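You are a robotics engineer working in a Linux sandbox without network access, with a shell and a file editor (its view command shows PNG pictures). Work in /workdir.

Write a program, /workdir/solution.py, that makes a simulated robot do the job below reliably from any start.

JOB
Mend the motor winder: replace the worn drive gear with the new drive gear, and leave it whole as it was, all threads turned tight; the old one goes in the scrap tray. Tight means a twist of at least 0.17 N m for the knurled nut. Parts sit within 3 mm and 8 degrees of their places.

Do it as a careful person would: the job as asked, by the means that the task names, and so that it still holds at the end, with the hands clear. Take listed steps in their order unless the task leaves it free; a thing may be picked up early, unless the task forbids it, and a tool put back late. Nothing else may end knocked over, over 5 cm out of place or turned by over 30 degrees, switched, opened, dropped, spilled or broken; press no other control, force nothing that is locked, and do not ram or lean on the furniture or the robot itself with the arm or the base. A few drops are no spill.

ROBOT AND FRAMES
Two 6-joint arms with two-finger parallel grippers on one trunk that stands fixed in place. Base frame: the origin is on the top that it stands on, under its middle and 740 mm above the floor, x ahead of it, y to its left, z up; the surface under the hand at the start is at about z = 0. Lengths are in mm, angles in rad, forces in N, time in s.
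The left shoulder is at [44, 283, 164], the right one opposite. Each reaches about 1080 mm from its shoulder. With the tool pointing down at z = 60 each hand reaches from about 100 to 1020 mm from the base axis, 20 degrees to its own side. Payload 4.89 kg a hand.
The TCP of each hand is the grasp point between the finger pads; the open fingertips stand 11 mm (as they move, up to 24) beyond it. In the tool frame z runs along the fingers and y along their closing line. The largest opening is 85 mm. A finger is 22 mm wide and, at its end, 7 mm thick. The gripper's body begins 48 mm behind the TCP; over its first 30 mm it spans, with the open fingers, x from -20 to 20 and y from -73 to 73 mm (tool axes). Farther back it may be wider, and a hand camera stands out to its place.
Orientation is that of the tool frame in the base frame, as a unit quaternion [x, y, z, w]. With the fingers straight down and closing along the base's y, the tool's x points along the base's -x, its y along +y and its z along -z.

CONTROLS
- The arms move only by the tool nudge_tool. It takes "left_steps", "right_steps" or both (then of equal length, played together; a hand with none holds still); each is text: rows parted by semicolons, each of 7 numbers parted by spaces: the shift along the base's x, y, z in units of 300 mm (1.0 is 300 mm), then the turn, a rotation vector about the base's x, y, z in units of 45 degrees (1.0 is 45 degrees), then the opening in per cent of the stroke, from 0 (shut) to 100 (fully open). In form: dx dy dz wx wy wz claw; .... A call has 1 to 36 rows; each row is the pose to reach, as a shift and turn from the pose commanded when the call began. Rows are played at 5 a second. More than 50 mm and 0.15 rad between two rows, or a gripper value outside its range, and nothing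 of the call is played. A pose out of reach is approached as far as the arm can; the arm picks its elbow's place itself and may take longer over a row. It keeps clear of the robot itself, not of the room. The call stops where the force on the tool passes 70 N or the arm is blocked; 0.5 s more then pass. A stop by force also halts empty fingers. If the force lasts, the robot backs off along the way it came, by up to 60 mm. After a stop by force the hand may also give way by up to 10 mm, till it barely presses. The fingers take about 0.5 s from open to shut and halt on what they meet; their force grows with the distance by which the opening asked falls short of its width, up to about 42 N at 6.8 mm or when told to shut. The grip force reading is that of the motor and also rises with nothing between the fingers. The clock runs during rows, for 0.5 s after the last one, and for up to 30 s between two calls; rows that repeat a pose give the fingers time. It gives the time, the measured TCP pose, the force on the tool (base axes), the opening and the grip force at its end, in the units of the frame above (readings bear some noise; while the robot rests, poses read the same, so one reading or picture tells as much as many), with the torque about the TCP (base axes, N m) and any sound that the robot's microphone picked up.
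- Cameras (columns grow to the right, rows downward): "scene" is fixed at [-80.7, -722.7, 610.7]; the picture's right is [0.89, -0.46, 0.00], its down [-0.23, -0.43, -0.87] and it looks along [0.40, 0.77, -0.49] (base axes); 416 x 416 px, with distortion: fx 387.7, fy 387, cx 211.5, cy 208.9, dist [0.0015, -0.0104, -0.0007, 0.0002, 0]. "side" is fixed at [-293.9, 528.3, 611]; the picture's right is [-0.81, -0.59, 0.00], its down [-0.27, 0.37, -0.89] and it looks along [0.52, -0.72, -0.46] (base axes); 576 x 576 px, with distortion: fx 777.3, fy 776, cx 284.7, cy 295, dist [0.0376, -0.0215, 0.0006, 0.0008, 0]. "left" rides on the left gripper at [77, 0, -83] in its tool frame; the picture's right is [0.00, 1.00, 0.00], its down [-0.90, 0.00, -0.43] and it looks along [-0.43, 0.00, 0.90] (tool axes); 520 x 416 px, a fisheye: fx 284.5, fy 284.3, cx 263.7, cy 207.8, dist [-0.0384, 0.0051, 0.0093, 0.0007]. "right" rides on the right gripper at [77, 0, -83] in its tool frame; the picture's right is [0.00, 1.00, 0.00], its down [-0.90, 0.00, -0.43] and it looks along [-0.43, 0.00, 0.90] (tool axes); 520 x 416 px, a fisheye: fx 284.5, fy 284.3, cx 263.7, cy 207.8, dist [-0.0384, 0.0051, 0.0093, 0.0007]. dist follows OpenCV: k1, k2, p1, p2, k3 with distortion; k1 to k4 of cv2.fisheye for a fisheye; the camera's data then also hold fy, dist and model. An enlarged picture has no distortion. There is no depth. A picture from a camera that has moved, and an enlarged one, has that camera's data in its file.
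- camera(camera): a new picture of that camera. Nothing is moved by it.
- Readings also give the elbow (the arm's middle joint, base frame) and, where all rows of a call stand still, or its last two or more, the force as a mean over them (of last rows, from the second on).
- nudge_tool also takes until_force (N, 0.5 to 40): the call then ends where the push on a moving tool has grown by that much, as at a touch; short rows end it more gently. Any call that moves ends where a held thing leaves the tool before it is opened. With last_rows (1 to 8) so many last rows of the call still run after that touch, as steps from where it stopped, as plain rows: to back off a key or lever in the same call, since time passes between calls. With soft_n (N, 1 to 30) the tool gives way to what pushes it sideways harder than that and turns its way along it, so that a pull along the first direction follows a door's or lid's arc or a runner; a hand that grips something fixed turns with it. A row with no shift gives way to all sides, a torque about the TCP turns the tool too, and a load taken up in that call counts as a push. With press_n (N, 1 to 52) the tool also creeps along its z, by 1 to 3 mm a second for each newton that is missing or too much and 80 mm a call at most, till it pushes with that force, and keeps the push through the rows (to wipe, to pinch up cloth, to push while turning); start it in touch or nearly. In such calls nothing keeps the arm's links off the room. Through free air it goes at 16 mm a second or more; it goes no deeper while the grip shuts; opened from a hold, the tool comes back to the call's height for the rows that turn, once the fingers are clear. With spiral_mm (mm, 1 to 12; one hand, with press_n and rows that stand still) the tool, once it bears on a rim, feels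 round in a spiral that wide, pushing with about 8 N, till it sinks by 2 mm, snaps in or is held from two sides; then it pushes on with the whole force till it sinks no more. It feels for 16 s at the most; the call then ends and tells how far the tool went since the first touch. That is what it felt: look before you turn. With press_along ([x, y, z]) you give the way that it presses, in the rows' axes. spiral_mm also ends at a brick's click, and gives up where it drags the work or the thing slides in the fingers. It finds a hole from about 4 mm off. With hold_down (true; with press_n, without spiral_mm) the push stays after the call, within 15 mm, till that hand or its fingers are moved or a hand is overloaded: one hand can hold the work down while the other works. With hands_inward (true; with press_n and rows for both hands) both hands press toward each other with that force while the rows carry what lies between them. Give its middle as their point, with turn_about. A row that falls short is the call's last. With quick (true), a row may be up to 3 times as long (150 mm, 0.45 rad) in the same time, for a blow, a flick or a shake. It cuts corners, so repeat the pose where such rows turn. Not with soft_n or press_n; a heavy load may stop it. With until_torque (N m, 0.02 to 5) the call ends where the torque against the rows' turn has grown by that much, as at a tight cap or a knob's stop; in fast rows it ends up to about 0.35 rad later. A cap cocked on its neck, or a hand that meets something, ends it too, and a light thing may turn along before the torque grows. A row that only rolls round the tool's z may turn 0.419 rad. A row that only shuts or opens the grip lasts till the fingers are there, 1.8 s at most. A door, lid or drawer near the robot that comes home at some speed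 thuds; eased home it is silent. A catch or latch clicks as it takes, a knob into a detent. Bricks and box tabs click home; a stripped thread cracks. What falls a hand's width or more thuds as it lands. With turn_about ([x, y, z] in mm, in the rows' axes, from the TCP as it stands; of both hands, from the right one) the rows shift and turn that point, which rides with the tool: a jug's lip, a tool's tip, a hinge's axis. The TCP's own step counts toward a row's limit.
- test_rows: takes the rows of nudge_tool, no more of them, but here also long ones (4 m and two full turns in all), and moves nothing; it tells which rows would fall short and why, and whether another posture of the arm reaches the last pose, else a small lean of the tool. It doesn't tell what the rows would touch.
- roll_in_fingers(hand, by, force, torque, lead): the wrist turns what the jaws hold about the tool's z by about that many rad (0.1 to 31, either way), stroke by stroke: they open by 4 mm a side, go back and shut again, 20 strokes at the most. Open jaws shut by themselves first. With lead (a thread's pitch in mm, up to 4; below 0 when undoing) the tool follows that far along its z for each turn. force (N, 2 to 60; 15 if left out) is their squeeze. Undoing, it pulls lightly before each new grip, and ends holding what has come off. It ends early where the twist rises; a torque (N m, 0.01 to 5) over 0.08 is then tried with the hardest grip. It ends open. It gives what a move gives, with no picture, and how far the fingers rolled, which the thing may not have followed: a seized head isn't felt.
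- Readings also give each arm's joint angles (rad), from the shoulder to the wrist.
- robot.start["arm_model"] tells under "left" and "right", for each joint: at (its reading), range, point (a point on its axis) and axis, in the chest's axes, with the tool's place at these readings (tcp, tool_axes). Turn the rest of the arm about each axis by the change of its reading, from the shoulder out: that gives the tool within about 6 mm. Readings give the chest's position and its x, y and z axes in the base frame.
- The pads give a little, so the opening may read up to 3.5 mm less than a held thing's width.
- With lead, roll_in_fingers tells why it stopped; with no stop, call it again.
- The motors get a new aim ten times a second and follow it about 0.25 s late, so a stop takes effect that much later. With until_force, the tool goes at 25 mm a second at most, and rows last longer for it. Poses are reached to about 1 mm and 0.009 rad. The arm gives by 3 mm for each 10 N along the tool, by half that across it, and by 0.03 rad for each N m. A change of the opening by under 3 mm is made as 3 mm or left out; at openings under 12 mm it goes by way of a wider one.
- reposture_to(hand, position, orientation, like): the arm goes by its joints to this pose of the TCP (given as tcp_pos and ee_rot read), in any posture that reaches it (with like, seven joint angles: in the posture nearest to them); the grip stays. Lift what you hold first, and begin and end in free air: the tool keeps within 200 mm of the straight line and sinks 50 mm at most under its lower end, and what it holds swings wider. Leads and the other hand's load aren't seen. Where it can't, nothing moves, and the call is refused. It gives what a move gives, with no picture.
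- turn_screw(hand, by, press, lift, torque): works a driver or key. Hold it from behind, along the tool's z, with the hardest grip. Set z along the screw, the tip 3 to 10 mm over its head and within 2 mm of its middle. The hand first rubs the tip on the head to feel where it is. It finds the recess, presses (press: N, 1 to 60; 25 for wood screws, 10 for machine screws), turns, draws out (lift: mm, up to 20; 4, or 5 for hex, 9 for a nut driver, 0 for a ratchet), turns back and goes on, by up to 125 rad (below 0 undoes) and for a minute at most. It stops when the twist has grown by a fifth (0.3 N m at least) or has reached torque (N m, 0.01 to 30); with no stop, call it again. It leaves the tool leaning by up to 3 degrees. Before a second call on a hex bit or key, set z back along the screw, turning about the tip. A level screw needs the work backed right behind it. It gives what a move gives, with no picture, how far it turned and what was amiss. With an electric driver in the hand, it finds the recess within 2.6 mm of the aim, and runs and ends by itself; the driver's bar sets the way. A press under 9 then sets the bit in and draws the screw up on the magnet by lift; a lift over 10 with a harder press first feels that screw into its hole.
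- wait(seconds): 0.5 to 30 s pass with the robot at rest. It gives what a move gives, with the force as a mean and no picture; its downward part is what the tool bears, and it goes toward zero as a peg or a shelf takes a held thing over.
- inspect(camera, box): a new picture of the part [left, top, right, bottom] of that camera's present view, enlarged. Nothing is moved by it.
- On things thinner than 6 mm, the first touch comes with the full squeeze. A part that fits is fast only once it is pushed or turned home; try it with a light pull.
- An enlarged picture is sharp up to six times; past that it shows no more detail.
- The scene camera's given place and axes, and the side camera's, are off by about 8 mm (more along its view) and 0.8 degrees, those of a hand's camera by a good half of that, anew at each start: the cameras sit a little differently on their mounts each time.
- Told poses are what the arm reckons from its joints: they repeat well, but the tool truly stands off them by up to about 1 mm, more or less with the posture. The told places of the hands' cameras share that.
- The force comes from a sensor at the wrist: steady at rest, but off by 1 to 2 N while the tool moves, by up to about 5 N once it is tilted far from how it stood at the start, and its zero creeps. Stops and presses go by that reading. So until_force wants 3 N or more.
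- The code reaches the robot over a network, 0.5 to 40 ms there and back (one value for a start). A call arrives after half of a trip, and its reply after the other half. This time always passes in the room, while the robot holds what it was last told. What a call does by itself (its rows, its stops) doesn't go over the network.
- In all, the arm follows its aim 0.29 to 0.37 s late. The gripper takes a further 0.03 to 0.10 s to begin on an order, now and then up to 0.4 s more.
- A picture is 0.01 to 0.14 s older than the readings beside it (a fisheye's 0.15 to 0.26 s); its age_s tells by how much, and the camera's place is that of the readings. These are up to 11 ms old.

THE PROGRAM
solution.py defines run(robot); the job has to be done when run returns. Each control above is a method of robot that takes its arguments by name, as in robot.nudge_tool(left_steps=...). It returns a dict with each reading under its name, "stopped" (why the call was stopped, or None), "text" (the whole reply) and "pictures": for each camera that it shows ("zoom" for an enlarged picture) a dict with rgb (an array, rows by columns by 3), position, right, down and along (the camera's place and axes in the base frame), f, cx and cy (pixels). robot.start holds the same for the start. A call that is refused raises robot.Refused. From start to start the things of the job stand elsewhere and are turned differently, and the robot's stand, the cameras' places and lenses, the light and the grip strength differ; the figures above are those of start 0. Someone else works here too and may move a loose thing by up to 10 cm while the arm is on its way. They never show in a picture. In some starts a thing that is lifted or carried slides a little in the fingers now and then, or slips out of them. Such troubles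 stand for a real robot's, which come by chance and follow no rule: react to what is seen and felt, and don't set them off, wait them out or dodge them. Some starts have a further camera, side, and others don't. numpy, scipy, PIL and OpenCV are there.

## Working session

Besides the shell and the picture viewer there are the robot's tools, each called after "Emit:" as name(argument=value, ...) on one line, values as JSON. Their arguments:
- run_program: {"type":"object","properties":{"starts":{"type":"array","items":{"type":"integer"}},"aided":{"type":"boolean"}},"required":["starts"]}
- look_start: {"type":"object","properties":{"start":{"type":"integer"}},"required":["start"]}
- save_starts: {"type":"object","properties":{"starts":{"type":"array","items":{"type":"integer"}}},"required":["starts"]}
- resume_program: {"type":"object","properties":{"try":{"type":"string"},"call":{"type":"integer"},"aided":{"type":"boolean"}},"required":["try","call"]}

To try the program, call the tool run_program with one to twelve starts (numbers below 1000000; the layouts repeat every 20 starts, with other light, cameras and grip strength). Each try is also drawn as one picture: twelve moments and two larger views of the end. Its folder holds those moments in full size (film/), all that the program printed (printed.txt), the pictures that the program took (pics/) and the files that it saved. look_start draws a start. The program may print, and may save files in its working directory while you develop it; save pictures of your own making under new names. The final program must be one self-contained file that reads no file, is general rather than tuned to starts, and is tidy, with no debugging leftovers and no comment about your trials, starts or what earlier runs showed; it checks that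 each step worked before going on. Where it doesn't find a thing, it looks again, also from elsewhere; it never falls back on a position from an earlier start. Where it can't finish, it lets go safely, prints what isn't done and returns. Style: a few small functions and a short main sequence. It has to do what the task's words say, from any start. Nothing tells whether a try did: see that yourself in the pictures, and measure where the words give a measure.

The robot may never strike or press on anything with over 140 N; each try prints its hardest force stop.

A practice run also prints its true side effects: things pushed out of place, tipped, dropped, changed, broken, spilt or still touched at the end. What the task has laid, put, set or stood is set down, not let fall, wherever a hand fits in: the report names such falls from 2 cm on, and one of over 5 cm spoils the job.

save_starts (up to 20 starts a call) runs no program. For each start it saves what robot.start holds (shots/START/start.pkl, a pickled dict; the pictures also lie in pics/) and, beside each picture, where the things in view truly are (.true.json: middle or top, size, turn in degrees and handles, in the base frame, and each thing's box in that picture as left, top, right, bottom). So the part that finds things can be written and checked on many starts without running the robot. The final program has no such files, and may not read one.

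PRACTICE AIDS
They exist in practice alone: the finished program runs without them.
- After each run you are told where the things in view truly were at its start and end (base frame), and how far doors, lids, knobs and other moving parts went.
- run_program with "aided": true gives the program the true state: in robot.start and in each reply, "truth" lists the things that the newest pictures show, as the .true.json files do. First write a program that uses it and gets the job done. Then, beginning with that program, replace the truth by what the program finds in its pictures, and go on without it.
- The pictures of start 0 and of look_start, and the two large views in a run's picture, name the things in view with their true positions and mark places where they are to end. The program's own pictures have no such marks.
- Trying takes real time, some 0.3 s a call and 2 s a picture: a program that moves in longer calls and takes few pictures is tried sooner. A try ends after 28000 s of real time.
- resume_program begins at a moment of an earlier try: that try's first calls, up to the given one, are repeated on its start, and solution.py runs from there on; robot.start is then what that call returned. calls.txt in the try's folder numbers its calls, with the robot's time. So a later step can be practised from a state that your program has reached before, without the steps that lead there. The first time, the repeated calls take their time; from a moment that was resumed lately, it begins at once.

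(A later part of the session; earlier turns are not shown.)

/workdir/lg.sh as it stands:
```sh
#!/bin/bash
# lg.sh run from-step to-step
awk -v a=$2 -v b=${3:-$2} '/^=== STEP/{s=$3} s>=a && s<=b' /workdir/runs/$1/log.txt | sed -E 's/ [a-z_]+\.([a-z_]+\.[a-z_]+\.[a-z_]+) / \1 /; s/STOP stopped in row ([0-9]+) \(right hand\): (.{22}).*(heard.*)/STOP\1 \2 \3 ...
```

Emit:
run_program(starts=[28,29,30,32,33,34,35,36,37,38,39,24], aided=true)

```text
start 28: the program ran to its end; ended at 606 s after 391 calls; force stops 0; side effects: none; picture: runs/016_start28/film.png
truly, at the start (base frame, mm): double gear middle [202.0, -30.0, 56.0], turned -90.0 degrees; new drive gear middle [176.0, -184.0, 22.0], turned 102.0 degrees; winder cover middle [202.0, -40.0, 76.0], turned -90.0 degrees; winder crank middle [197.0, -62.0, 104.0], turned 180.0 degrees; knurled nut middle [202.0, 32.0, 77.0], turned -90.0 degrees; knurled nut middle [202.0, -112.0, 77.0], turned -90.0 degrees; worn drive gear middle [202.0, -62.0, 77.0], turned -90.0 degrees; scrap tray top [251.0, 173.0, 4.0], turned -129.0 degrees; winder leaflet middle [507.0, 53.0, 133.0], turned -88.0 degrees; clamp bar middle [407.0, -365.0, 16.0], turned 0.0 degrees
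truly, at the end (base frame, mm): double gear middle [202.0, -30.0, 56.0], turned -90.0 degrees; new drive gear middle [202.0, -62.0, 77.0], turned 90.0 degrees; winder cover middle [203.0, -40.0, 75.0], turned -90.0 degrees; winder crank middle [198.0, -62.0, 104.0], turned 180.0 degrees; knurled nut middle [202.0, 32.0, 77.0], turned -151.0 degrees; knurled nut middle [202.0, -112.0, 77.0], turned -156.0 degrees; worn drive gear middle [251.0, 173.0, 26.0], turned -90.0 degrees; scrap tray top [251.0, 173.0, 4.0], turned -129.0 degrees; scrap tray middle [251.0, 173.0, 15.0], turned -129.0 degrees; wing rib middle [242.0, -328.0, 18.0], turned -90.0 degrees; root rib middle [242.0, -355.0, 18.0], turned -90.0 degrees; winder leaflet middle [507.0, 53.0, 133.0], turned -88.0 degrees; wing rib middle [242.0, -382.0, 18.0], turned -90.0 degrees; clamp bar middle [357.0, -365.0, 16.0], turned 0.0 degrees; root rib middle [242.0, -409.0, 18.0], turned -90.0 degrees; clamp bar middle [407.0, -365.0, 16.0], turned 0.0 degrees
truly, parts that move: winding hook turns from 0 (shut) to 360 (open) degrees: 0 at the start, 0 to 0 on the way, 0 at the end
finished 391 606.3

start 29: the program ran to its end; ended at 619 s after 412 calls; force stops 0; side effects: none; picture: runs/016_start29/film.png
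truly, at the start (base frame, mm): double gear middle [202.0, -30.0, 56.0], turned -90.0 degrees; new drive gear middle [346.0, 59.0, 22.0], turned -152.0 degrees; winder cover middle [202.0, -40.0, 76.0], turned -90.0 degrees; winder crank middle [197.0, -62.0, 104.0], turned 180.0 degrees; knurled nut middle [202.0, 32.0, 77.0], turned -90.0 degrees; knurled nut middle [202.0, -112.0, 77.0], turned -90.0 degrees; worn drive gear middle [202.0, -62.0, 77.0], turned -90.0 degrees; scrap tray top [210.0, 157.0, 4.0], turned -38.0 degrees; clamp bar middle [407.0, -365.0, 16.0], turned 0.0 degrees; winder leaflet middle [527.0, 38.0, 133.0], turned -87.0 degrees; clamp bar middle [357.0, -365.0, 16.0], turned 0.0 degrees; wing rib middle [242.0, -328.0, 18.0], turned -90.0 degrees; root rib middle [242.0, -355.0, 18.0], turned -90.0 degrees; wing rib middle [242.0, -382.0, 18.0], turned -90.0 degrees; root rib middle [242.0, -409.0, 18.0], turned -90.0 degrees
truly, at the end (base frame, mm): double gear middle [202.0, -30.0, 56.0], turned -90.0 degrees; new drive gear middle [202.0, -62.0, 77.0], turned 180.0 degrees; winder cover middle [202.0, -40.0, 75.0], turned -90.0 degrees; winder crank middle [198.0, -62.0, 104.0], turned 180.0 degrees; knurled nut middle [202.0, 32.0, 77.0], turned -150.0 degrees; knurled nut middle [202.0, -112.0, 77.0], turned -154.0 degrees; worn drive gear middle [209.0, 157.0, 26.0], turned -91.0 degrees; scrap tray top [210.0, 157.0, 4.0], turned -38.0 degrees; winding hook middle [202.0, 2.0, 38.0], turned to 0.0 degrees (shut 0.0, open 360.0); scrap tray middle [210.0, 157.0, 15.0], turned -38.0 degrees; wing rib middle [242.0, -328.0, 18.0], turned -90.0 degrees; root rib middle [242.0, -355.0, 18.0], turned -90.0 degrees; winder leaflet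 middle [527.0, 38.0, 133.0], turned -87.0 degrees; wing rib middle [242.0, -382.0, 18.0], turned -90.0 degrees; clamp bar middle [357.0, -365.0, 16.0], turned 0.0 degrees; root rib middle [242.0, -409.0, 18.0], turned -90.0 degrees
truly, parts that move: winding hook turns from 0 (shut) to 360 (open) degrees: 0 at the start, 0 to 0 on the way, 0 at the end
finished 412 618.8

start 30: the program ran to its end; ended at 582 s after 411 calls; force stops 0; side effects: none; picture: runs/016_start30/film.png
truly, at the start (base frame, mm): double gear middle [252.0, 70.0, 56.0], turned -90.0 degrees; new drive gear middle [221.0, -132.0, 22.0], turned -168.0 degrees; winder cover middle [252.0, 60.0, 76.0], turned -90.0 degrees; winder crank middle [247.0, 38.0, 104.0], turned 180.0 degrees; knurled nut middle [252.0, 132.0, 77.0], turned -90.0 degrees; knurled nut middle [252.0, -12.0, 77.0], turned -90.0 degrees; worn drive gear middle [252.0, 38.0, 77.0], turned -90.0 degrees; scrap tray top [297.0, 234.0, 4.0], turned 145.0 degrees; winder leaflet middle [510.0, 98.0, 133.0], turned -96.0 degrees; clamp bar middle [457.0, -265.0, 16.0], turned 0.0 degrees; clamp bar middle [407.0, -265.0, 16.0], turned 0.0 degrees; wing rib middle [292.0, -228.0, 18.0], turned -90.0 degrees; winding hook middle [252.0, 102.0, 38.0], turned to 0.0 degrees (shut 0.0, open 360.0); root rib middle [292.0, -255.0, 18.0], turned -90.0 degrees
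truly, at the end (base frame, mm): double gear middle [252.0, 70.0, 56.0], turned -90.0 degrees; new drive gear middle [252.0, 38.0, 77.0], turned 180.0 degrees; winder cover middle [252.0, 60.0, 76.0], turned -90.0 degrees; winder crank middle [324.0, -102.0, 16.0], turned -30.0 degrees; knurled nut middle [320.0, 101.0, 7.0], turned 119.0 degrees; knurled nut middle [252.0, -12.0, 77.0], turned 174.0 degrees; worn drive gear middle [297.0, 234.0, 26.0], turned -90.0 degrees; scrap tray top [297.0, 234.0, 4.0], turned 145.0 degrees; winder leaflet middle [510.0, 98.0, 133.0], turned -96.0 degrees
truly, parts that move: winding hook turns from 0 (shut) to 360 (open) degrees: 0 at the start, 0 to 0 on the way, 0 at the end
step 9 call 411 <run_path>.Trouble: the left nut keeps getting lost

start 32: the program ran to its end; ended at 612 s after 382 calls; force stops 0; side effects: none; picture: runs/016_start32/film.png
truly, at the start (base frame, mm): double gear middle [202.0, -30.0, 56.0], turned -90.0 degrees; new drive gear middle [79.0, -72.0, 22.0], turned -157.0 degrees; winder cover middle [202.0, -40.0, 76.0], turned -90.0 degrees; winder crank middle [197.0, -62.0, 104.0], turned 180.0 degrees; knurled nut middle [202.0, 32.0, 77.0], turned -90.0 degrees; knurled nut middle [202.0, -112.0, 77.0], turned -90.0 degrees; worn drive gear middle [202.0, -62.0, 77.0], turned -90.0 degrees; scrap tray top [143.0, 125.0, 4.0], turned -68.0 degrees; winder leaflet middle [468.0, -45.0, 133.0], turned -95.0 degrees; clamp bar middle [407.0, -365.0, 16.0], turned 0.0 degrees; clamp bar middle [357.0, -365.0, 16.0], turned 0.0 degrees; wing rib middle [242.0, -328.0, 18.0], turned -90.0 degrees; root rib middle [242.0, -355.0, 18.0], turned -90.0 degrees; wing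 rib middle [242.0, -382.0, 18.0], turned -90.0 degrees; root rib middle [242.0, -409.0, 18.0], turned -90.0 degrees; wing rib middle [242.0, -436.0, 18.0], turned -90.0 degrees
truly, at the end (base frame, mm): double gear middle [202.0, -30.0, 56.0], turned -90.0 degrees; new drive gear middle [202.0, -62.0, 77.0], turned 180.0 degrees; winder cover middle [202.0, -40.0, 75.0], turned -90.0 degrees; winder crank middle [198.0, -62.0, 104.0], turned 180.0 degrees; knurled nut middle [202.0, 32.0, 77.0], turned 174.0 degrees; knurled nut middle [202.0, -112.0, 77.0], turned 81.0 degrees; worn drive gear middle [143.0, 125.0, 26.0], turned -89.0 degrees; scrap tray top [143.0, 125.0, 4.0], turned -68.0 degrees; scrap tray middle [143.0, 125.0, 15.0], turned -68.0 degrees; winder leaflet middle [468.0, -45.0, 133.0], turned -95.0 degrees; wing rib middle [242.0, -328.0, 18.0], turned -90.0 degrees; root rib middle [242.0, -355.0, 18.0], turned -90.0 degrees; wing rib middle [242.0, -382.0, 18.0], turned -90.0 degrees; clamp bar middle [357.0, -365.0, 16.0], turned 0.0 degrees; root rib middle [242.0, -409.0, 18.0], turned -90.0 degrees; clamp bar middle [407.0, -365.0, 16.0], turned 0.0 degrees
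truly, parts that move: winding hook turns from 0 (shut) to 360 (open) degrees: 0 at the start, 0 to 0 on the way, 0 at the end
finished 382 611.7

start 33: the program ran to its end; ended at 608 s after 382 calls; force stops 0; side effects: none; picture: runs/016_start33/film.png
truly, at the start (base frame, mm): double gear middle [252.0, 70.0, 56.0], turned -90.0 degrees; new drive gear middle [355.0, 223.0, 22.0], turned -169.0 degrees; winder cover middle [252.0, 60.0, 76.0], turned -90.0 degrees; winder crank middle [247.0, 38.0, 104.0], turned 180.0 degrees; knurled nut middle [252.0, 132.0, 77.0], turned -90.0 degrees; knurled nut middle [252.0, -12.0, 77.0], turned -90.0 degrees; worn drive gear middle [252.0, 38.0, 77.0], turned -90.0 degrees; scrap tray top [154.0, 146.0, 4.0], turned -102.0 degrees; winder leaflet middle [537.0, 68.0, 133.0], turned -89.0 degrees; wing rib middle [292.0, -228.0, 18.0], turned -90.0 degrees; clamp bar middle [407.0, -265.0, 16.0], turned 0.0 degrees; clamp bar middle [457.0, -265.0, 16.0], turned 0.0 degrees; root rib middle [292.0, -255.0, 18.0], turned -90.0 degrees; wing rib middle [292.0, -282.0, 18.0], turned -90.0 degrees
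truly, at the end (base frame, mm): double gear middle [252.0, 70.0, 56.0], turned -90.0 degrees; new drive gear middle [252.0, 38.0, 77.0], turned -180.0 degrees; winder cover middle [252.0, 60.0, 75.0], turned -90.0 degrees; winder crank middle [248.0, 38.0, 104.0], turned -180.0 degrees; knurled nut middle [252.0, 132.0, 77.0], turned 144.0 degrees; knurled nut middle [252.0, -12.0, 77.0], turned 144.0 degrees; worn drive gear middle [153.0, 146.0, 26.0], turned -90.0 degrees; scrap tray top [154.0, 146.0, 4.0], turned -102.0 degrees; scrap tray middle [154.0, 146.0, 15.0], turned -102.0 degrees; winder leaflet middle [537.0, 68.0, 133.0], turned -89.0 degrees; wing rib middle [292.0, -228.0, 18.0], turned -90.0 degrees; root rib middle [292.0, -255.0, 18.0], turned -90.0 degrees; wing rib middle [292.0, -282.0, 18.0], turned -90.0 degrees; clamp bar middle [407.0, -265.0, 16.0], turned 0.0 degrees; root rib middle [292.0, -309.0, 18.0], turned -90.0 degrees; clamp bar middle [457.0, -265.0, 16.0], turned 0.0 degrees
truly, parts that move: winding hook turns from 0 (shut) to 360 (open) degrees: 0 at the start, 0 to 0 on the way, 0 at the end
finished 382 607.9

start 34: the program ran to its end; ended at 592 s after 396 calls; force stops 0; side effects: none; picture: runs/016_start34/film.png
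truly, at the start (base frame, mm): double gear middle [202.0, -30.0, 56.0], turned -90.0 degrees; new drive gear middle [302.0, 54.0, 22.0], turned 56.0 degrees; winder cover middle [202.0, -40.0, 76.0], turned -90.0 degrees; winder crank middle [197.0, -62.0, 104.0], turned 180.0 degrees; knurled nut middle [202.0, 32.0, 77.0], turned -90.0 degrees; knurled nut middle [202.0, -112.0, 77.0], turned -90.0 degrees; worn drive gear middle [202.0, -62.0, 77.0], turned -90.0 degrees; scrap tray top [254.0, 181.0, 4.0], turned -69.0 degrees; winder leaflet middle [477.0, -29.0, 133.0], turned -96.0 degrees; clamp bar middle [407.0, -365.0, 16.0], turned 0.0 degrees; clamp bar middle [357.0, -365.0, 16.0], turned 0.0 degrees; scrap tray middle [254.0, 181.0, 15.0], turned -69.0 degrees; wing rib middle [242.0, -328.0, 18.0], turned -90.0 degrees; root rib middle [242.0, -355.0, 18.0], turned -90.0 degrees; wing rib middle [242.0, -382.0, 18.0], turned -90.0 degrees
truly, at the end (base frame, mm): double gear middle [202.0, -30.0, 56.0], turned -90.0 degrees; new drive gear middle [202.0, -62.0, 77.0], turned 90.0 degrees; winder cover middle [202.0, -40.0, 75.0], turned -90.0 degrees; winder crank middle [198.0, -62.0, 104.0], turned -180.0 degrees; knurled nut middle [202.0, 32.0, 77.0], turned 169.0 degrees; knurled nut middle [202.0, -112.0, 77.0], turned 144.0 degrees; worn drive gear middle [253.0, 181.0, 26.0], turned -90.0 degrees; scrap tray top [254.0, 181.0, 4.0], turned -69.0 degrees; winding hook middle [202.0, 2.0, 38.0], turned to 0.0 degrees (shut 0.0, open 360.0); winder leaflet middle [477.0, -29.0, 133.0], turned -96.0 degrees; scrap tray middle [254.0, 181.0, 15.0], turned -69.0 degrees; wing rib middle [242.0, -328.0, 18.0], turned -90.0 degrees; root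 rib middle [242.0, -355.0, 18.0], turned -90.0 degrees; wing rib middle [242.0, -382.0, 18.0], turned -90.0 degrees; clamp bar middle [357.0, -365.0, 16.0], turned 0.0 degrees; root rib middle [242.0, -409.0, 18.0], turned -90.0 degrees
truly, parts that move: winding hook turns from 0 (shut) to 360 (open) degrees: 0 at the start, 0 to 0 on the way, 0 at the end
finished 396 592.1

start 35: the program ran to its end; ended at 595 s after 388 calls; force stops 0; side effects: none; picture: runs/016_start35/film.png
truly, at the start (base frame, mm): double gear middle [252.0, -30.0, 56.0], turned -90.0 degrees; new drive gear middle [334.0, -229.0, 22.0], turned 173.0 degrees; winder cover middle [252.0, -40.0, 76.0], turned -90.0 degrees; winder crank middle [247.0, -62.0, 104.0], turned 180.0 degrees; knurled nut middle [252.0, 32.0, 77.0], turned -90.0 degrees; knurled nut middle [252.0, -112.0, 77.0], turned -90.0 degrees; worn drive gear middle [252.0, -62.0, 77.0], turned -90.0 degrees; scrap tray top [290.0, 119.0, 4.0], turned -7.0 degrees; winder leaflet middle [497.0, 19.0, 133.0], turned -95.0 degrees; clamp bar middle [457.0, -365.0, 16.0], turned 0.0 degrees; clamp bar middle [407.0, -365.0, 16.0], turned 0.0 degrees; scrap tray middle [290.0, 119.0, 15.0], turned -7.0 degrees
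truly, at the end (base frame, mm): double gear middle [252.0, -30.0, 56.0], turned -90.0 degrees; new drive gear middle [252.0, -62.0, 77.0], turned -180.0 degrees; winder cover middle [253.0, -40.0, 75.0], turned -90.0 degrees; winder crank middle [248.0, -62.0, 104.0], turned -180.0 degrees; knurled nut middle [252.0, 32.0, 77.0], turned 118.0 degrees; knurled nut middle [252.0, -112.0, 77.0], turned 171.0 degrees; worn drive gear middle [290.0, 120.0, 26.0], turned -90.0 degrees; scrap tray top [290.0, 119.0, 4.0], turned -7.0 degrees; scrap tray middle [290.0, 119.0, 15.0], turned -7.0 degrees; winder leaflet middle [497.0, 19.0, 133.0], turned -95.0 degrees; wing rib middle [292.0, -328.0, 18.0], turned -90.0 degrees; root rib middle [292.0, -355.0, 18.0], turned -90.0 degrees; wing rib middle [292.0, -382.0, 18.0], turned -90.0 degrees; clamp bar middle [407.0, -365.0, 16.0], turned 0.0 degrees; root rib middle [292.0, -409.0, 18.0], turned -90.0 degrees; clamp bar middle [457.0, -365.0, 16.0], turned 0.0 degrees
truly, parts that move: winding hook turns from 0 (shut) to 360 (open) degrees: 0 at the start, 0 to 0 on the way, 0 at the end
finished 388 595.3

start 36: the program ran to its end; ended at 614 s after 388 calls; force stops 0; side effects: none; picture: runs/016_start36/film.png
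truly, at the start (base frame, mm): double gear middle [202.0, -30.0, 56.0], turned -90.0 degrees; new drive gear middle [107.0, -25.0, 22.0], turned 79.0 degrees; winder cover middle [202.0, -40.0, 76.0], turned -90.0 degrees; winder crank middle [197.0, -62.0, 104.0], turned 180.0 degrees; knurled nut middle [202.0, 32.0, 77.0], turned -90.0 degrees; knurled nut middle [202.0, -112.0, 77.0], turned -90.0 degrees; worn drive gear middle [202.0, -62.0, 77.0], turned -90.0 degrees; scrap tray top [160.0, 123.0, 4.0], turned -93.0 degrees; winder leaflet middle [485.0, 13.0, 133.0], turned -92.0 degrees; clamp bar middle [407.0, -365.0, 16.0], turned 0.0 degrees; clamp bar middle [357.0, -365.0, 16.0], turned 0.0 degrees
truly, at the end (base frame, mm): double gear middle [202.0, -30.0, 56.0], turned -90.0 degrees; new drive gear middle [202.0, -62.0, 77.0], turned -180.0 degrees; winder cover middle [202.0, -39.0, 75.0], turned -90.0 degrees; winder crank middle [197.0, -62.0, 104.0], turned -180.0 degrees; knurled nut middle [202.0, 32.0, 77.0], turned -63.0 degrees; knurled nut middle [202.0, -112.0, 77.0], turned 2.0 degrees; worn drive gear middle [159.0, 124.0, 26.0], turned -90.0 degrees; scrap tray top [160.0, 123.0, 4.0], turned -93.0 degrees; scrap tray middle [160.0, 123.0, 15.0], turned -93.0 degrees; winder leaflet middle [485.0, 13.0, 133.0], turned -92.0 degrees; wing rib middle [242.0, -328.0, 18.0], turned -90.0 degrees; root rib middle [242.0, -355.0, 18.0], turned -90.0 degrees; wing rib middle [242.0, -382.0, 18.0], turned -90.0 degrees; clamp bar middle [357.0, -365.0, 16.0], turned 0.0 degrees; root rib middle [242.0, -409.0, 18.0], turned -90.0 degrees; clamp bar middle [407.0, -365.0, 16.0], turned 0.0 degrees
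truly, parts that move: winding hook turns from 0 (shut) to 360 (open) degrees: 0 at the start, 0 to 0 on the way, 0 at the end
finished 388 613.6

start 37: the program ran to its end; ended at 608 s after 385 calls; force stops 0; side effects: none; picture: runs/016_start37/film.png
truly, at the start (base frame, mm): double gear middle [202.0, -30.0, 56.0], turned -90.0 degrees; new drive gear middle [118.0, -240.0, 22.0], turned 73.0 degrees; winder cover middle [202.0, -40.0, 76.0], turned -90.0 degrees; winder crank middle [197.0, -62.0, 104.0], turned 180.0 degrees; knurled nut middle [202.0, 32.0, 77.0], turned -90.0 degrees; knurled nut middle [202.0, -112.0, 77.0], turned -90.0 degrees; worn drive gear middle [202.0, -62.0, 77.0], turned -90.0 degrees; scrap tray top [167.0, 181.0, 4.0], turned -105.0 degrees; winder leaflet middle [537.0, -99.0, 133.0], turned -91.0 degrees; clamp bar middle [407.0, -365.0, 16.0], turned 0.0 degrees; clamp bar middle [357.0, -365.0, 16.0], turned 0.0 degrees
truly, at the end (base frame, mm): double gear middle [202.0, -30.0, 56.0], turned -90.0 degrees; new drive gear middle [202.0, -62.0, 77.0], turned 90.0 degrees; winder cover middle [202.0, -40.0, 75.0], turned -90.0 degrees; winder crank middle [197.0, -62.0, 104.0], turned 180.0 degrees; knurled nut middle [202.0, 32.0, 77.0], turned 146.0 degrees; knurled nut middle [202.0, -112.0, 77.0], turned 174.0 degrees; worn drive gear middle [167.0, 181.0, 26.0], turned -89.0 degrees; scrap tray top [167.0, 181.0, 4.0], turned -105.0 degrees; winding hook middle [202.0, 2.0, 38.0], turned to 0.0 degrees (shut 0.0, open 360.0); scrap tray middle [167.0, 181.0, 15.0], turned -105.0 degrees; wing rib middle [242.0, -328.0, 18.0], turned -90.0 degrees; root rib middle [242.0,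 -355.0, 18.0], turned -90.0 degrees; winder leaflet middle [537.0, -99.0, 133.0], turned -91.0 degrees; wing rib middle [242.0, -382.0, 18.0], turned -90.0 degrees; clamp bar middle [357.0, -365.0, 16.0], turned 0.0 degrees; root rib middle [242.0, -409.0, 18.0], turned -90.0 degrees
truly, parts that move: winding hook turns from 0 (shut) to 360 (open) degrees: 0 at the start, 0 to 0 on the way, 0 at the end
finished 385 607.6

start 38: the program ran to its end; ended at 576 s after 384 calls; force stops 0; side effects: none; picture: runs/016_start38/film.png
truly, at the start (base frame, mm): double gear middle [252.0, 120.0, 56.0], turned -90.0 degrees; new drive gear middle [115.0, 149.0, 22.0], turned -73.0 degrees; winder cover middle [252.0, 110.0, 76.0], turned -90.0 degrees; winder crank middle [248.0, 88.0, 104.0], turned 180.0 degrees; knurled nut middle [252.0, 182.0, 77.0], turned -90.0 degrees; knurled nut middle [252.0, 38.0, 77.0], turned -90.0 degrees; worn drive gear middle [252.0, 88.0, 77.0], turned -90.0 degrees; scrap tray top [224.0, 267.0, 4.0], turned -85.0 degrees; winder leaflet middle [499.0, 164.0, 133.0], turned -80.0 degrees; wing rib middle [292.0, -178.0, 18.0], turned -90.0 degrees; clamp bar middle [407.0, -215.0, 16.0], turned 0.0 degrees; root rib middle [292.0, -205.0, 18.0], turned -90.0 degrees; clamp bar middle [457.0, -215.0, 16.0], turned 0.0 degrees; scrap tray middle [224.0, 267.0, 15.0], turned -85.0 degrees; wing rib middle [292.0, -232.0, 18.0], turned -90.0 degrees; root rib middle [292.0, -259.0, 18.0], turned -90.0 degrees
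truly, at the end (base frame, mm): double gear middle [252.0, 120.0, 56.0], turned -90.0 degrees; new drive gear middle [252.0, 88.0, 77.0], turned 0.0 degrees; winder cover middle [252.0, 110.0, 75.0], turned -90.0 degrees; winder crank middle [247.0, 88.0, 104.0], turned -180.0 degrees; knurled nut middle [252.0, 182.0, 77.0], turned 151.0 degrees; knurled nut middle [252.0, 38.0, 77.0], turned 141.0 degrees; worn drive gear middle [225.0, 268.0, 26.0], turned -89.0 degrees; scrap tray top [224.0, 267.0, 4.0], turned -85.0 degrees; scrap tray middle [224.0, 267.0, 15.0], turned -85.0 degrees; winder leaflet middle [499.0, 164.0, 133.0], turned -80.0 degrees; wing rib middle [292.0, -178.0, 18.0], turned -90.0 degrees; root rib middle [292.0, -205.0, 18.0], turned -90.0 degrees; wing rib middle [292.0, -232.0, 18.0], turned -90.0 degrees; clamp bar middle [407.0, -215.0, 16.0], turned 0.0 degrees; root rib middle [292.0, -259.0, 18.0], turned -90.0 degrees; clamp bar middle [457.0, -215.0, 16.0], turned 0.0 degrees
truly, parts that move: winding hook turns from 0 (shut) to 360 (open) degrees: 0 at the start, 0 to 0 on the way, 0 at the end
finished 384 576.2

start 39: the program ran to its end; ended at 163 s after 122 calls; force stops 0; side effects: none; picture: runs/016_start39/film.png
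truly, at the start (base frame, mm): double gear middle [252.0, 20.0, 56.0], turned -90.0 degrees; new drive gear middle [233.0, 174.0, 22.0], turned -91.0 degrees; winder cover middle [252.0, 10.0, 76.0], turned -90.0 degrees; winder crank middle [247.0, -12.0, 104.0], turned 180.0 degrees; knurled nut middle [252.0, 82.0, 77.0], turned -90.0 degrees; knurled nut middle [252.0, -62.0, 77.0], turned -90.0 degrees; worn drive gear middle [252.0, -12.0, 77.0], turned -90.0 degrees; scrap tray top [355.0, -121.0, 4.0], turned -21.0 degrees; winder leaflet middle [564.0, 76.0, 133.0], turned -90.0 degrees; clamp bar middle [457.0, -315.0, 16.0], turned 0.0 degrees; clamp bar middle [407.0, -315.0, 16.0], turned 0.0 degrees; scrap tray middle [355.0, -121.0, 15.0], turned -21.0 degrees; wing rib middle [292.0, -278.0, 18.0], turned -90.0 degrees; root rib middle [292.0, -305.0, 18.0], turned -90.0 degrees; wing rib middle [292.0, -332.0, 18.0], turned -90.0 degrees; root rib middle [292.0, -359.0, 18.0], turned -90.0 degrees
truly, at the end (base frame, mm): double gear middle [252.0, 20.0, 56.0], turned -90.0 degrees; new drive gear middle [233.0, 174.0, 22.0], turned -91.0 degrees; winder cover middle [252.0, 10.0, 76.0], turned -90.0 degrees; winder crank middle [348.0, 225.0, 10.0], turned 77.0 degrees; knurled nut middle [252.0, 82.0, 77.0], turned -90.0 degrees; knurled nut middle [252.0, -62.0, 77.0], turned -90.0 degrees; worn drive gear middle [252.0, -12.0, 77.0], turned -90.0 degrees; scrap tray top [355.0, -121.0, 4.0], turned -21.0 degrees; winder leaflet middle [567.0, 78.0, 133.0], turned -91.0 degrees; scrap tray middle [355.0, -121.0, 15.0], turned -21.0 degrees
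step 1 call 122 <run_path>.Trouble: the hand did not get to its place

start 24: the program ran to its end; ended at 614 s after 397 calls; force stops 0; side effects: none; picture: runs/016_start24/film.png
truly, at the start (base frame, mm): double gear middle [252.0, 70.0, 56.0], turned -90.0 degrees; new drive gear middle [362.0, 8.0, 22.0], turned 39.0 degrees; winder cover middle [252.0, 60.0, 76.0], turned -90.0 degrees; winder crank middle [247.0, 38.0, 104.0], turned 180.0 degrees; knurled nut middle [252.0, 132.0, 77.0], turned -90.0 degrees; knurled nut middle [252.0, -12.0, 77.0], turned -90.0 degrees; worn drive gear middle [252.0, 38.0, 77.0], turned -90.0 degrees; scrap tray top [290.0, 279.0, 4.0], turned -155.0 degrees; winder leaflet middle [581.0, 66.0, 133.0], turned -87.0 degrees; clamp bar middle [457.0, -265.0, 16.0], turned 0.0 degrees; clamp bar middle [407.0, -265.0, 16.0], turned 0.0 degrees
truly, at the end (base frame, mm): double gear middle [252.0, 70.0, 56.0], turned -90.0 degrees; new drive gear middle [252.0, 38.0, 77.0], turned 90.0 degrees; winder cover middle [252.0, 60.0, 75.0], turned -90.0 degrees; winder crank middle [247.0, 38.0, 104.0], turned 180.0 degrees; knurled nut middle [252.0, 132.0, 77.0], turned -152.0 degrees; knurled nut middle [252.0, -12.0, 77.0], turned 141.0 degrees; worn drive gear middle [292.0, 281.0, 26.0], turned -90.0 degrees; scrap tray top [290.0, 279.0, 4.0], turned -155.0 degrees; scrap tray middle [290.0, 279.0, 15.0], turned -155.0 degrees; wing rib middle [292.0, -228.0, 18.0], turned -90.0 degrees; root rib middle [292.0, -255.0, 18.0], turned -90.0 degrees; winder leaflet middle [581.0, 66.0, 133.0], turned -87.0 degrees; wing rib middle [292.0, -282.0, 18.0], turned -90.0 degrees; clamp bar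 middle [407.0, -265.0, 16.0], turned 0.0 degrees; root rib middle [292.0, -309.0, 18.0], turned -90.0 degrees; clamp bar middle [457.0, -265.0, 16.0], turned 0.0 degrees
truly, parts that move: winding hook turns from 0 (shut) to 360 (open) degrees: 0 at the start, 0 to 0 on the way, 0 at the end
finished 397 614.4
```

```bash
cd /workdir && for r in runs/016_*; do echo $r; grep -E "find\.survey\.travel|left the tool|thud|EXC|spiral" $r/log.txt | cut -c1-200 | head -8; done; W=200 ./lg.sh 016_start39 1 1 | cut -c1-200
```

```text
runs/016_start24
runs/016_start28
runs/016_start29
380 find.survey.travel.go t583 265.4 10.4 399.6 y-0.0 t(0.1 11.9) F [-1.1, -0.3, 0.2] Tz 0.01 op 40.3   
runs/016_start30
227 find.survey.travel.go t367 264.3 9.7 399.8 y0.2 t(0.0 12.0) F [-0.5, 0.4, -0.3] Tz 0.02 op 44.1   
327 find.survey.travel.go t522 264.9 9.8 399.8 y-0.1 t(-0.0 11.9) F [-0.5, 0.8, 0.1] Tz 0.03 op 44.5   
345 find.survey.travel.go t536 264.8 10.0 399.8 y-0.4 t(-0.3 12.0) F [-0.3, 0.4, -0.2] Tz 0.01 op 44.5   
363 find.survey.travel.go t549 265.1 10.0 400.5 y-0.1 t(0.1 11.8) F [-0.2, 0.3, 0.0] Tz 0.02 op 44.5   
381 find.survey.travel.go t562 264.6 9.8 399.8 y0.1 t(0.4 12.1) F [-0.4, 0.2, -0.1] Tz 0.01 op 44.5   
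399 find.survey.travel.go t576 264.6 10.0 400.5 y-0.2 t(-0.0 12.0) F [-0.6, 0.7, 0.3] Tz 0.02 op 44.5   
runs/016_start32
runs/016_start33
runs/016_start34
runs/016_start35
runs/016_start36
runs/016_start37
runs/016_start38
runs/016_start39
50 find.survey.travel.go t86 264.3 9.9 400.1 y-0.1 t(0.1 11.7) F [-0.8, 1.0, -0.4] Tz 0.01 op 36.1   
77 bring.park.set_down.go t114 348.7 257.6 71.1 y60.0 t(0.2 -12.1) F [-0.3, -0.4, 0.6] Tz 0.03 op 0.0  STOP stopped in row 2 (right hand): the held thing left the tool; the commanded pose is now the h
80 find.survey.travel.go t118 264.8 9.5 400.5 y0.1 t(-0.1 11.9) F [-0.7, 1.1, -0.3] Tz 0.02 op 36.1   
103 find.survey.travel.go t143 249.4 -70.6 369.8 y-0.0 t(0.5 8.3) F [-1.2, 0.3, 0.1] Tz 0.0 op 36.1   
122 find.survey.travel.go t163 499.1 246.0 165.5 y70.0 t(0.1 0.5) F [-0.5, 0.1, 0.4] Tz 0.0 op 40.9   right hand out of reach, approached as far as the arm can: row 1 (row 1: the arm would meet the ot
=== STEP 1 park crank after call 23 cpu 38
24 take_off.travel.go t63 251.7 -12.3 150.0 y-0.3 t(0.3 0.2) F [0.1,0.2,-0.7] Tz 0.0 op 34.7   
25 take_off.grasp.go t64 252.1 -12.1 135.3 y0.1 t(-0.1 -0.3) F [-0.6,0.5,0.3] Tz 0.03 op 34.7   
27 grasp.sees.look PIC winder cr [247,-12,104] y180.0 t0 f88.0
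    FIT CRANK 0.84 251.9 -12.0 88.0 y-0.1 t(-0.0 -0.0)  from guess -0.0 0.3 -0.0 y-0.0 t(-0.0 0.0)  in hand -0.6 0.1 -47.1 y-0.2 t(0.0 0.3)
28 take_off.grasp.go t66 252.5 -12.3 126.5 y-0.3 t(-0.5 -0.1) F [-0.8,1.1,-0.3] Tz 0.03 op 34.7   
29 take_off.grasp.feel t67 251.5 -11.3 112.6 y0.1 t(0.1 0.2) F [0.0,0.4,0.7] Tz 0.03 op 34.7 {'force': 8}  
30 shut_on.shut.open t68 251.5 -11.3 112.7 y0.1 t(0.1 0.2) F [-0.3,-0.3,0.9] Tz 0.03 op 20.4   
31 take_off.feel t69 251.1 -11.9 125.5 y0.1 t(0.1 0.2) F [0.2,0.2,-0.5] Tz -0.01 op 20.4 {'force': 12}  
32 take_off.rise.go t70 251.0 -11.7 149.6 y0.1 t(0.1 0.2) F [-0.3,0.5,0.3] Tz 0.0 op 20.7   
33 park.reaches TEST every row is in reach
34 park.travel.go t72 349.8 161.0 150.2 y0.2 t(0.1 0.2) F [-0.2,0.1,-1.5] Tz 0.01 op 19.9   
35 park.set_down.go t73 349.7 160.2 70.0 y-0.3 t(0.5 0.2) F [-0.5,0.4,-0.6] Tz 0.03 op 19.9   
37 set_down.see_held.look PIC winder cr [343,159,42] y-177.0 t40 f4.0
    FIT CRANK 0.32 349.3 158.3 47.4 y2.7 t(-1.4 0.1)  from guess -0.8 -1.3 1.9 y3.3 t(-1.6 0.2)  in hand -0.3 -2.0 -22.8 y3.1 t(-1.8 -0.1)
38 park.set_down.feel t75 350.2 160.3 64.8 y-0.3 t(0.3 0.2) F [0.3,-0.1,-0.5] Tz 0.01 op 19.6 {'force': 4} STOP3 the force on the tool 
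40 bears.see_held.look PIC winder cr [343,159,38] y-177.0 t38 f1.0
    FIT CRANK 0.28 350.3 158.7 41.6 y1.6 t(-0.0 -0.2)  from guess -0.3 -1.0 1.3 y2.3 t(-0.3 -0.2)  in hand 0.1 -1.7 -23.3 y2.1 t(-0.4 -0.4)
41 set_down.rise.go t77 350.3 160.4 150.6 y-0.3 t(0.3 0.2) F [-0.7,0.8,-1.1] Tz -0.01 op 19.6   
42 park.reaches TEST every row is in reach
43 park.travel.go t78 338.8 201.4 149.1 y0.1 t(-0.2 0.3) F [-0.3,1.0,0.0] Tz 0.01 op 19.6   
44 park.set_down.go t79 340.3 200.0 70.6 y0.1 t(0.3 0.1) F [-0.6,0.8,0.0] Tz 0.02 op 19.6   
46 set_down.see_held.look PIC winder cr [333,199,43] y-177.0 t38 f6.0
    FIT CRANK 0.31 338.1 197.8 49.7 y2.9 t(-1.1 0.6)  from guess -2.9 -1.5 4.1 y3.0 t(-1.2 0.6)  in hand -2.4 -2.3 -20.6 y2.8 t(-1.4 0.4)
47 park.set_down.feel t81 340.2 200.1 63.6 y0.1 t(0.2 0.1) F [-0.8,0.0,-0.5] Tz 0.01 op 0.0 {'force': 4} STOP4 the force on the tool 
48 let_go.open t82 340.2 200.2 63.8 y0.1 t(0.2 0.1) F [-0.8,-0.1,-0.5] Tz 0.01 op 36.1   
49 let_go.rise.go t84 340.2 200.0 150.4 y0.1 t(0.3 0.1) F [-0.4,0.0,-0.7] Tz 0.02 op 36.1   
50 survey.travel.go t86 264.3 9.9 400.1 y-0.1 t(0.1 11.7) F [-0.8,1.0,-0.4] Tz 0.01 op 36.1   
52 find.survey.look PIC winder cr [377,264,16] y54.0 t0 f0.0
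54 find.survey.look PIC winder cr [377,264,16] y54.0 t0 f0.0
56 find.survey.look PIC winder cr [377,264,16] y54.0 t0 f0.0
58 find.survey.look PIC winder cr [377,264,16] y54.0 t0 f0.0
60 find.look PIC winder cr [377,264,16] y54.0 t0 f0.0
62 find.look PIC winder cr [377,264,16] y54.0 t0 f0.0
63 fetch.travel.go t102 252.2 9.5 149.3 y0.1 t(-0.1 0.3) F [-0.5,0.0,0.1] Tz 0.02 op 40.9   
64 fetch.choose.reaches TEST every row is in reach
65 fetch.travel.go t104 372.6 257.7 150.1 y53.3 t(0.3 -12.2) F [-0.5,-0.7,1.0] Tz 0.04 op 40.9   
67 fetch.sees.look PIC winder cr [377,264,16] y54.0 t0 f0.0
    FIT CRANK 0.85 374.2 260.2 -0.0 y-126.4 t(0.0 0.0)  from guess -0.1 -0.8 -0.0 y0.0 t(0.0 0.0)  in hand -29.2 -0.8 -147.5 y180.5 t(0.4 -12.4)
68 fetch.grasp.go t106 373.5 258.1 48.4 y53.8 t(-0.2 -12.1) F [-0.9,0.1,1.0] Tz 0.03 op 40.9   
70 grasp.sees.look PIC winder cr [377,264,16] y54.0 t0 f0.0
    FIT CRANK 0.90 374.2 260.0 -0.0 y-126.5 t(0.0 0.0)  from guess 0.1 0.1 -0.0 y-0.0 t(0.0 -0.0)  in hand -8.1 0.7 -47.7 y179.8 t(-0.1 -12.2)
71 fetch.grasp.go t108 371.8 257.5 40.3 y53.3 t(-0.3 -11.7) F [-0.9,-0.6,0.6] Tz 0.03 op 40.9   
72 fetch.grasp.feel t109 373.2 257.8 25.9 y53.8 t(0.3 -12.0) F [-0.3,-0.8,0.2] Tz 0.04 op 40.9 {'force': 8}  
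73 shut_on.shut.open t110 373.0 257.9 26.6 y53.8 t(0.3 -12.0) F [0.2,-0.7,0.3] Tz 0.04 op 19.9   
74 fetch.rise.go t112 373.1 257.8 150.2 y53.8 t(0.3 -12.0) F [-0.5,0.0,-0.5] Tz 0.0 op 19.9   
75 park.reaches TEST every row is in reach
76 park.travel.go t113 348.9 257.8 149.3 y60.1 t(0.2 -12.0) F [0.5,-0.6,0.8] Tz 0.05 op 19.9   
77 park.set_down.go t114 348.7 257.6 71.1 y60.0 t(0.2 -12.1) F [-0.3,-0.4,0.6] Tz 0.03 op 0.0  STOP2 the held thing left th heard: thud
78 let_go.open t115 348.7 257.6 71.2 y60.0 t(0.2 -12.1) F [-0.6,-0.2,0.6] Tz 0.02 op 36.1   
79 let_go.rise.go t116 349.0 257.9 150.0 y60.0 t(0.2 -12.2) F [-0.8,0.8,-0.4] Tz -0.03 op 36.1   
80 survey.travel.go t118 264.8 9.5 400.5 y0.1 t(-0.1 11.9) F [-0.7,1.1,-0.3] Tz 0.02 op 36.1   
82 find.survey.look PIC winder cr [348,225,10] y77.0 t90 f-3.0
84 find.survey.look PIC winder cr [348,225,10] y77.0 t90 f-3.0
86 find.survey.look PIC winder cr [348,225,10] y77.0 t90 f-3.0
88 find.survey.look PIC winder cr [348,225,10] y77.0 t90 f-3.0
90 find.look PIC winder cr [348,225,10] y77.0 t90 f-3.0
92 find.look PIC winder cr [348,225,10] y77.0 t90 f-3.0
94 find.look PIC winder cr [348,225,10] y77.0 t90 f-3.0
96 find.look PIC winder cr [348,225,10] y77.0 t90 f-3.0
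98 find.look PIC winder cr [348,225,10] y77.0 t90 f-3.0
100 find.look PIC winder cr [348,225,10] y77.0 t90 f-3.0
102 find.look PIC winder cr [348,225,10] y77.0 t90 f-3.0
103 survey.travel.go t143 249.4 -70.6 369.8 y-0.0 t(0.5 8.3) F [-1.2,0.3,0.1] Tz 0.0 op 36.1   
105 find.survey.look PIC winder cr [348,225,10] y77.0 t90 f-3.0
107 find.survey.look PIC winder cr [348,225,10] y77.0 t90 f-3.0
109 find.survey.look PIC winder cr [348,225,10] y77.0 t90 f-3.0
111 find.survey.look PIC winder cr [348,225,10] y77.0 t90 f-3.0
113 find.look PIC winder cr [348,225,10] y77.0 t90 f-3.0
115 find.look PIC winder cr [348,225,10] y77.0 t90 f-3.0
116 fetch.travel.go t159 252.1 10.0 150.2 y0.1 t(0.1 -0.1) F [-0.6,-0.2,-0.1] Tz 0.02 op 40.9   
117 fetch.choose.reaches TEST right hand would fall short: row 3,4 (row 3: joint 3 at its end (1 is at the shoulder); s
118 fetch.choose.reaches TEST every row is in reach
119 fetch.travel.go t162 515.0 262.3 149.5 y75.2 t(-0.0 0.2) F [-0.6,-0.3,0.3] Tz 0.01 op 40.9   
121 fetch.sees.look PIC winder cr [348,225,10] y77.0 t90 f-3.0
    FIT CRANK 0.47 515.0 255.6 -0.0 y79.4 t(0.0 0.0)  from guess -7.0 -1.0 -0.0 y4.2 t(0.0 0.0)  in hand -7.0 -1.8 -149.6 y4.4 t(-0.1 0.2)
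122 survey.travel.go t163 499.1 246.0 165.5 y70.0 t(0.1 0.5) F [-0.5,0.1,0.4] Tz 0.0 op 40.9   right hand out of reach,approached as far as the arm can: row 1 (row 1: the arm would meet the other arm;
Traceback (most recent call last):
  File "solution.py",line 846,in bring
    (self.take_off if part.pose[2,3] > 50 else self.fetch)(part)
    ~~~~~~~~~~~~~~~~~~~~~~~~~~~~~~~~~~~~~~~~~~~~~~~~~~~~~~~^^^^^^
  File "solution.py",line 710,in fetch
    raise Lost(f"the {part.name} has moved")
<run_path>.Lost: the crank has moved

During handling of the above exception,another exception occurred:

Traceback (most recent call last):
  File "solution.py",line 950,in run
    step(*arguments)
    ~~~~^^^^^^^^^^^^
  File "solution.py",line 852,in bring
    self.find(part)
    ~~~~~~~~~^^^^^^
  File "solution.py",line 629,in find
    for guess in seats + self.candidates(thing,self.survey(overlook,[*TILES,thing.pose[:3,3] * [1,1,0]]))[:6]:
                                                ~~~~~~~~~~~^^^^^^^^^^^^^^^^^^^^^^^^^^^^^^^^^^^^^^^^^^^^^^^^^^^
  File "solution.py",line 586,in survey
    self.hand.travel(overlook)
    ~~~~~~~~~~~~~~~~^^^^^^^^^^
  File "solution.py",line 428,in travel
    self.go(raised(goal,max(goal[2,3],CARRY_HEIGHT)))
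    ~~~~~~~^^^^^^^^^^^^^^^^^^^^^^^^^^^^^^^^^^^^^^^^^^^^^
  File "solution.py",line 419,in go
    raise Trouble("the hand did not get to its place")
<run_path>.Trouble: the hand did not get to its place
```

```bash
cd /workdir && W=200 ./lg.sh 016_start30 9 9 | grep -v "survey.look" | head -70
```

```text
=== STEP 9 screw_on left nut after call 321 cpu 69
322 fetch.travel.go t516 252.6 60.0 150.5 y105.0 t(0.0 0.3) F [-0.2,0.5,-0.1] Tz 0.0 op 44.5   
323 fetch.choose.reaches TEST every row is in reach
324 fetch.travel.go t519 322.3 101.1 149.9 y14.9 t(0.1 11.6) F [-0.7,0.0,0.1] Tz 0.02 op 44.5   
326 fetch.sees.look PIC knurled n [320,101,7] y119.0 t0 f0.0; knurled n [252,-12,77] y174.0 t0 f71.0
    FIT NUT 0.48 320.0 101.0 0.0 y148.9 t(0.0 0.0)  from guess 0.2 -0.5 0.0 y-1.0 t(0.0 0.0)  in hand 27.9 0.4 -147.3 y134.6 t(-8.2 8.1)
327 survey.travel.go t522 264.9 9.8 399.8 y-0.1 t(-0.0 11.9) F [-0.5,0.8,0.1] Tz 0.03 op 44.5   
337 find.look PIC knurled n [320,101,7] y119.0 t0 f0.0; knurled n [252,-12,77] y174.0 t0 f71.0
339 find.look PIC knurled n [320,101,7] y119.0 t0 f0.0; knurled n [252,-12,77] y174.0 t0 f71.0
340 fetch.travel.go t531 252.3 60.4 150.5 y-0.3 t(-0.1 0.1) F [0.0,0.4,0.7] Tz 0.03 op 44.5   
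341 fetch.choose.reaches TEST every row is in reach
342 fetch.travel.go t532 322.6 101.8 149.8 y14.6 t(0.4 12.1) F [-0.4,0.4,-0.2] Tz 0.03 op 44.5   
344 fetch.sees.look PIC knurled n [320,101,7] y119.0 t0 f0.0; knurled n [252,-12,77] y174.0 t0 f71.0
    FIT NUT 0.44 319.9 100.9 0.0 y29.5 t(-0.0 0.0)  from guess -0.2 -0.5 0.0 y0.2 t(-0.0 0.0)  in hand 28.2 -1.1 -147.0 y14.5 t(-3.5 -11.5)
345 survey.travel.go t536 264.8 10.0 399.8 y-0.4 t(-0.3 12.0) F [-0.3,0.4,-0.2] Tz 0.01 op 44.5   
355 find.look PIC knurled n [320,101,7] y119.0 t0 f0.0; knurled n [252,-12,77] y174.0 t0 f71.0
357 find.look PIC knurled n [320,101,7] y119.0 t0 f0.0; knurled n [252,-12,77] y174.0 t0 f71.0
358 fetch.travel.go t544 252.0 59.7 151.1 y-0.2 t(0.1 0.2) F [0.1,0.3,0.2] Tz 0.03 op 44.5   
359 fetch.choose.reaches TEST every row is in reach
360 fetch.travel.go t546 323.0 102.4 149.3 y14.2 t(0.1 12.1) F [-0.5,0.2,-0.3] Tz 0.02 op 44.5   
362 fetch.sees.look PIC knurled n [320,101,7] y119.0 t0 f0.0; knurled n [252,-12,77] y174.0 t0 f71.0
    FIT NUT 0.41 320.1 101.0 0.0 y29.1 t(0.0 -0.0)  from guess -0.3 -0.1 0.0 y-0.2 t(0.0 0.0)  in hand 28.0 -0.8 -146.5 y14.6 t(-3.2 -11.6)
363 survey.travel.go t549 265.1 10.0 400.5 y-0.1 t(0.1 11.8) F [-0.2,0.3,0.0] Tz 0.02 op 44.5   
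373 find.look PIC knurled n [320,101,7] y119.0 t0 f0.0; knurled n [252,-12,77] y174.0 t0 f71.0
375 find.look PIC knurled n [320,101,7] y119.0 t0 f0.0; knurled n [252,-12,77] y174.0 t0 f71.0
376 fetch.travel.go t558 252.1 59.7 150.0 y0.1 t(-0.2 0.3) F [-0.3,0.4,0.7] Tz 0.02 op 44.5   
377 fetch.choose.reaches TEST every row is in reach
378 fetch.travel.go t559 323.2 102.3 150.1 y14.1 t(0.3 11.5) F [-0.5,0.6,0.3] Tz 0.05 op 44.5   
380 fetch.sees.look PIC knurled n [320,101,7] y119.0 t0 f0.0; knurled n [252,-12,77] y174.0 t0 f71.0
    FIT NUT 0.41 319.9 100.7 0.0 y29.2 t(0.0 -0.0)  from guess -0.8 -0.6 0.0 y-0.1 t(0.0 -0.0)  in hand 26.1 -1.3 -147.8 y14.8 t(-3.2 -11.0)
381 survey.travel.go t562 264.6 9.8 399.8 y0.1 t(0.4 12.1) F [-0.4,0.2,-0.1] Tz 0.01 op 44.5   
391 find.look PIC knurled n [320,101,7] y119.0 t0 f0.0; knurled n [252,-12,77] y174.0 t0 f71.0
393 find.look PIC knurled n [320,101,7] y119.0 t0 f0.0; knurled n [252,-12,77] y174.0 t0 f71.0
394 fetch.travel.go t571 252.0 59.9 150.2 y0.2 t(-0.5 0.2) F [0.0,0.4,0.4] Tz 0.02 op 44.5   
395 fetch.choose.reaches TEST every row is in reach
396 fetch.travel.go t572 323.4 102.7 149.4 y15.0 t(0.3 11.9) F [-0.6,-0.1,0.3] Tz 0.03 op 44.5   
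398 fetch.sees.look PIC knurled n [320,101,7] y119.0 t0 f0.0; knurled n [252,-12,77] y174.0 t0 f71.0
    FIT NUT 0.41 320.2 100.9 0.0 y29.3 t(-0.0 0.0)  from guess -0.4 -0.4 0.0 y-0.6 t(-0.0 0.0)  in hand 27.1 -1.6 -146.8 y14.1 t(-3.2 -11.4)
399 survey.travel.go t576 264.6 10.0 400.5 y-0.2 t(-0.0 12.0) F [-0.6,0.7,0.3] Tz 0.02 op 44.5   
409 find.look PIC knurled n [320,101,7] y119.0 t0 f0.0; knurled n [252,-12,77] y174.0 t0 f71.0
411 find.look PIC knurled n [320,101,7] y119.0 t0 f0.0; knurled n [252,-12,77] y174.0 t0 f71.0
Traceback (most recent call last):
  File "solution.py",line 950,in run
    step(*arguments)
    ~~~~^^^^^^^^^^^^
  File "solution.py",line 853,in bring
    raise Trouble(f"the {part.name} keeps getting lost")
<run_path>.Trouble: the left nut keeps getting lost
```

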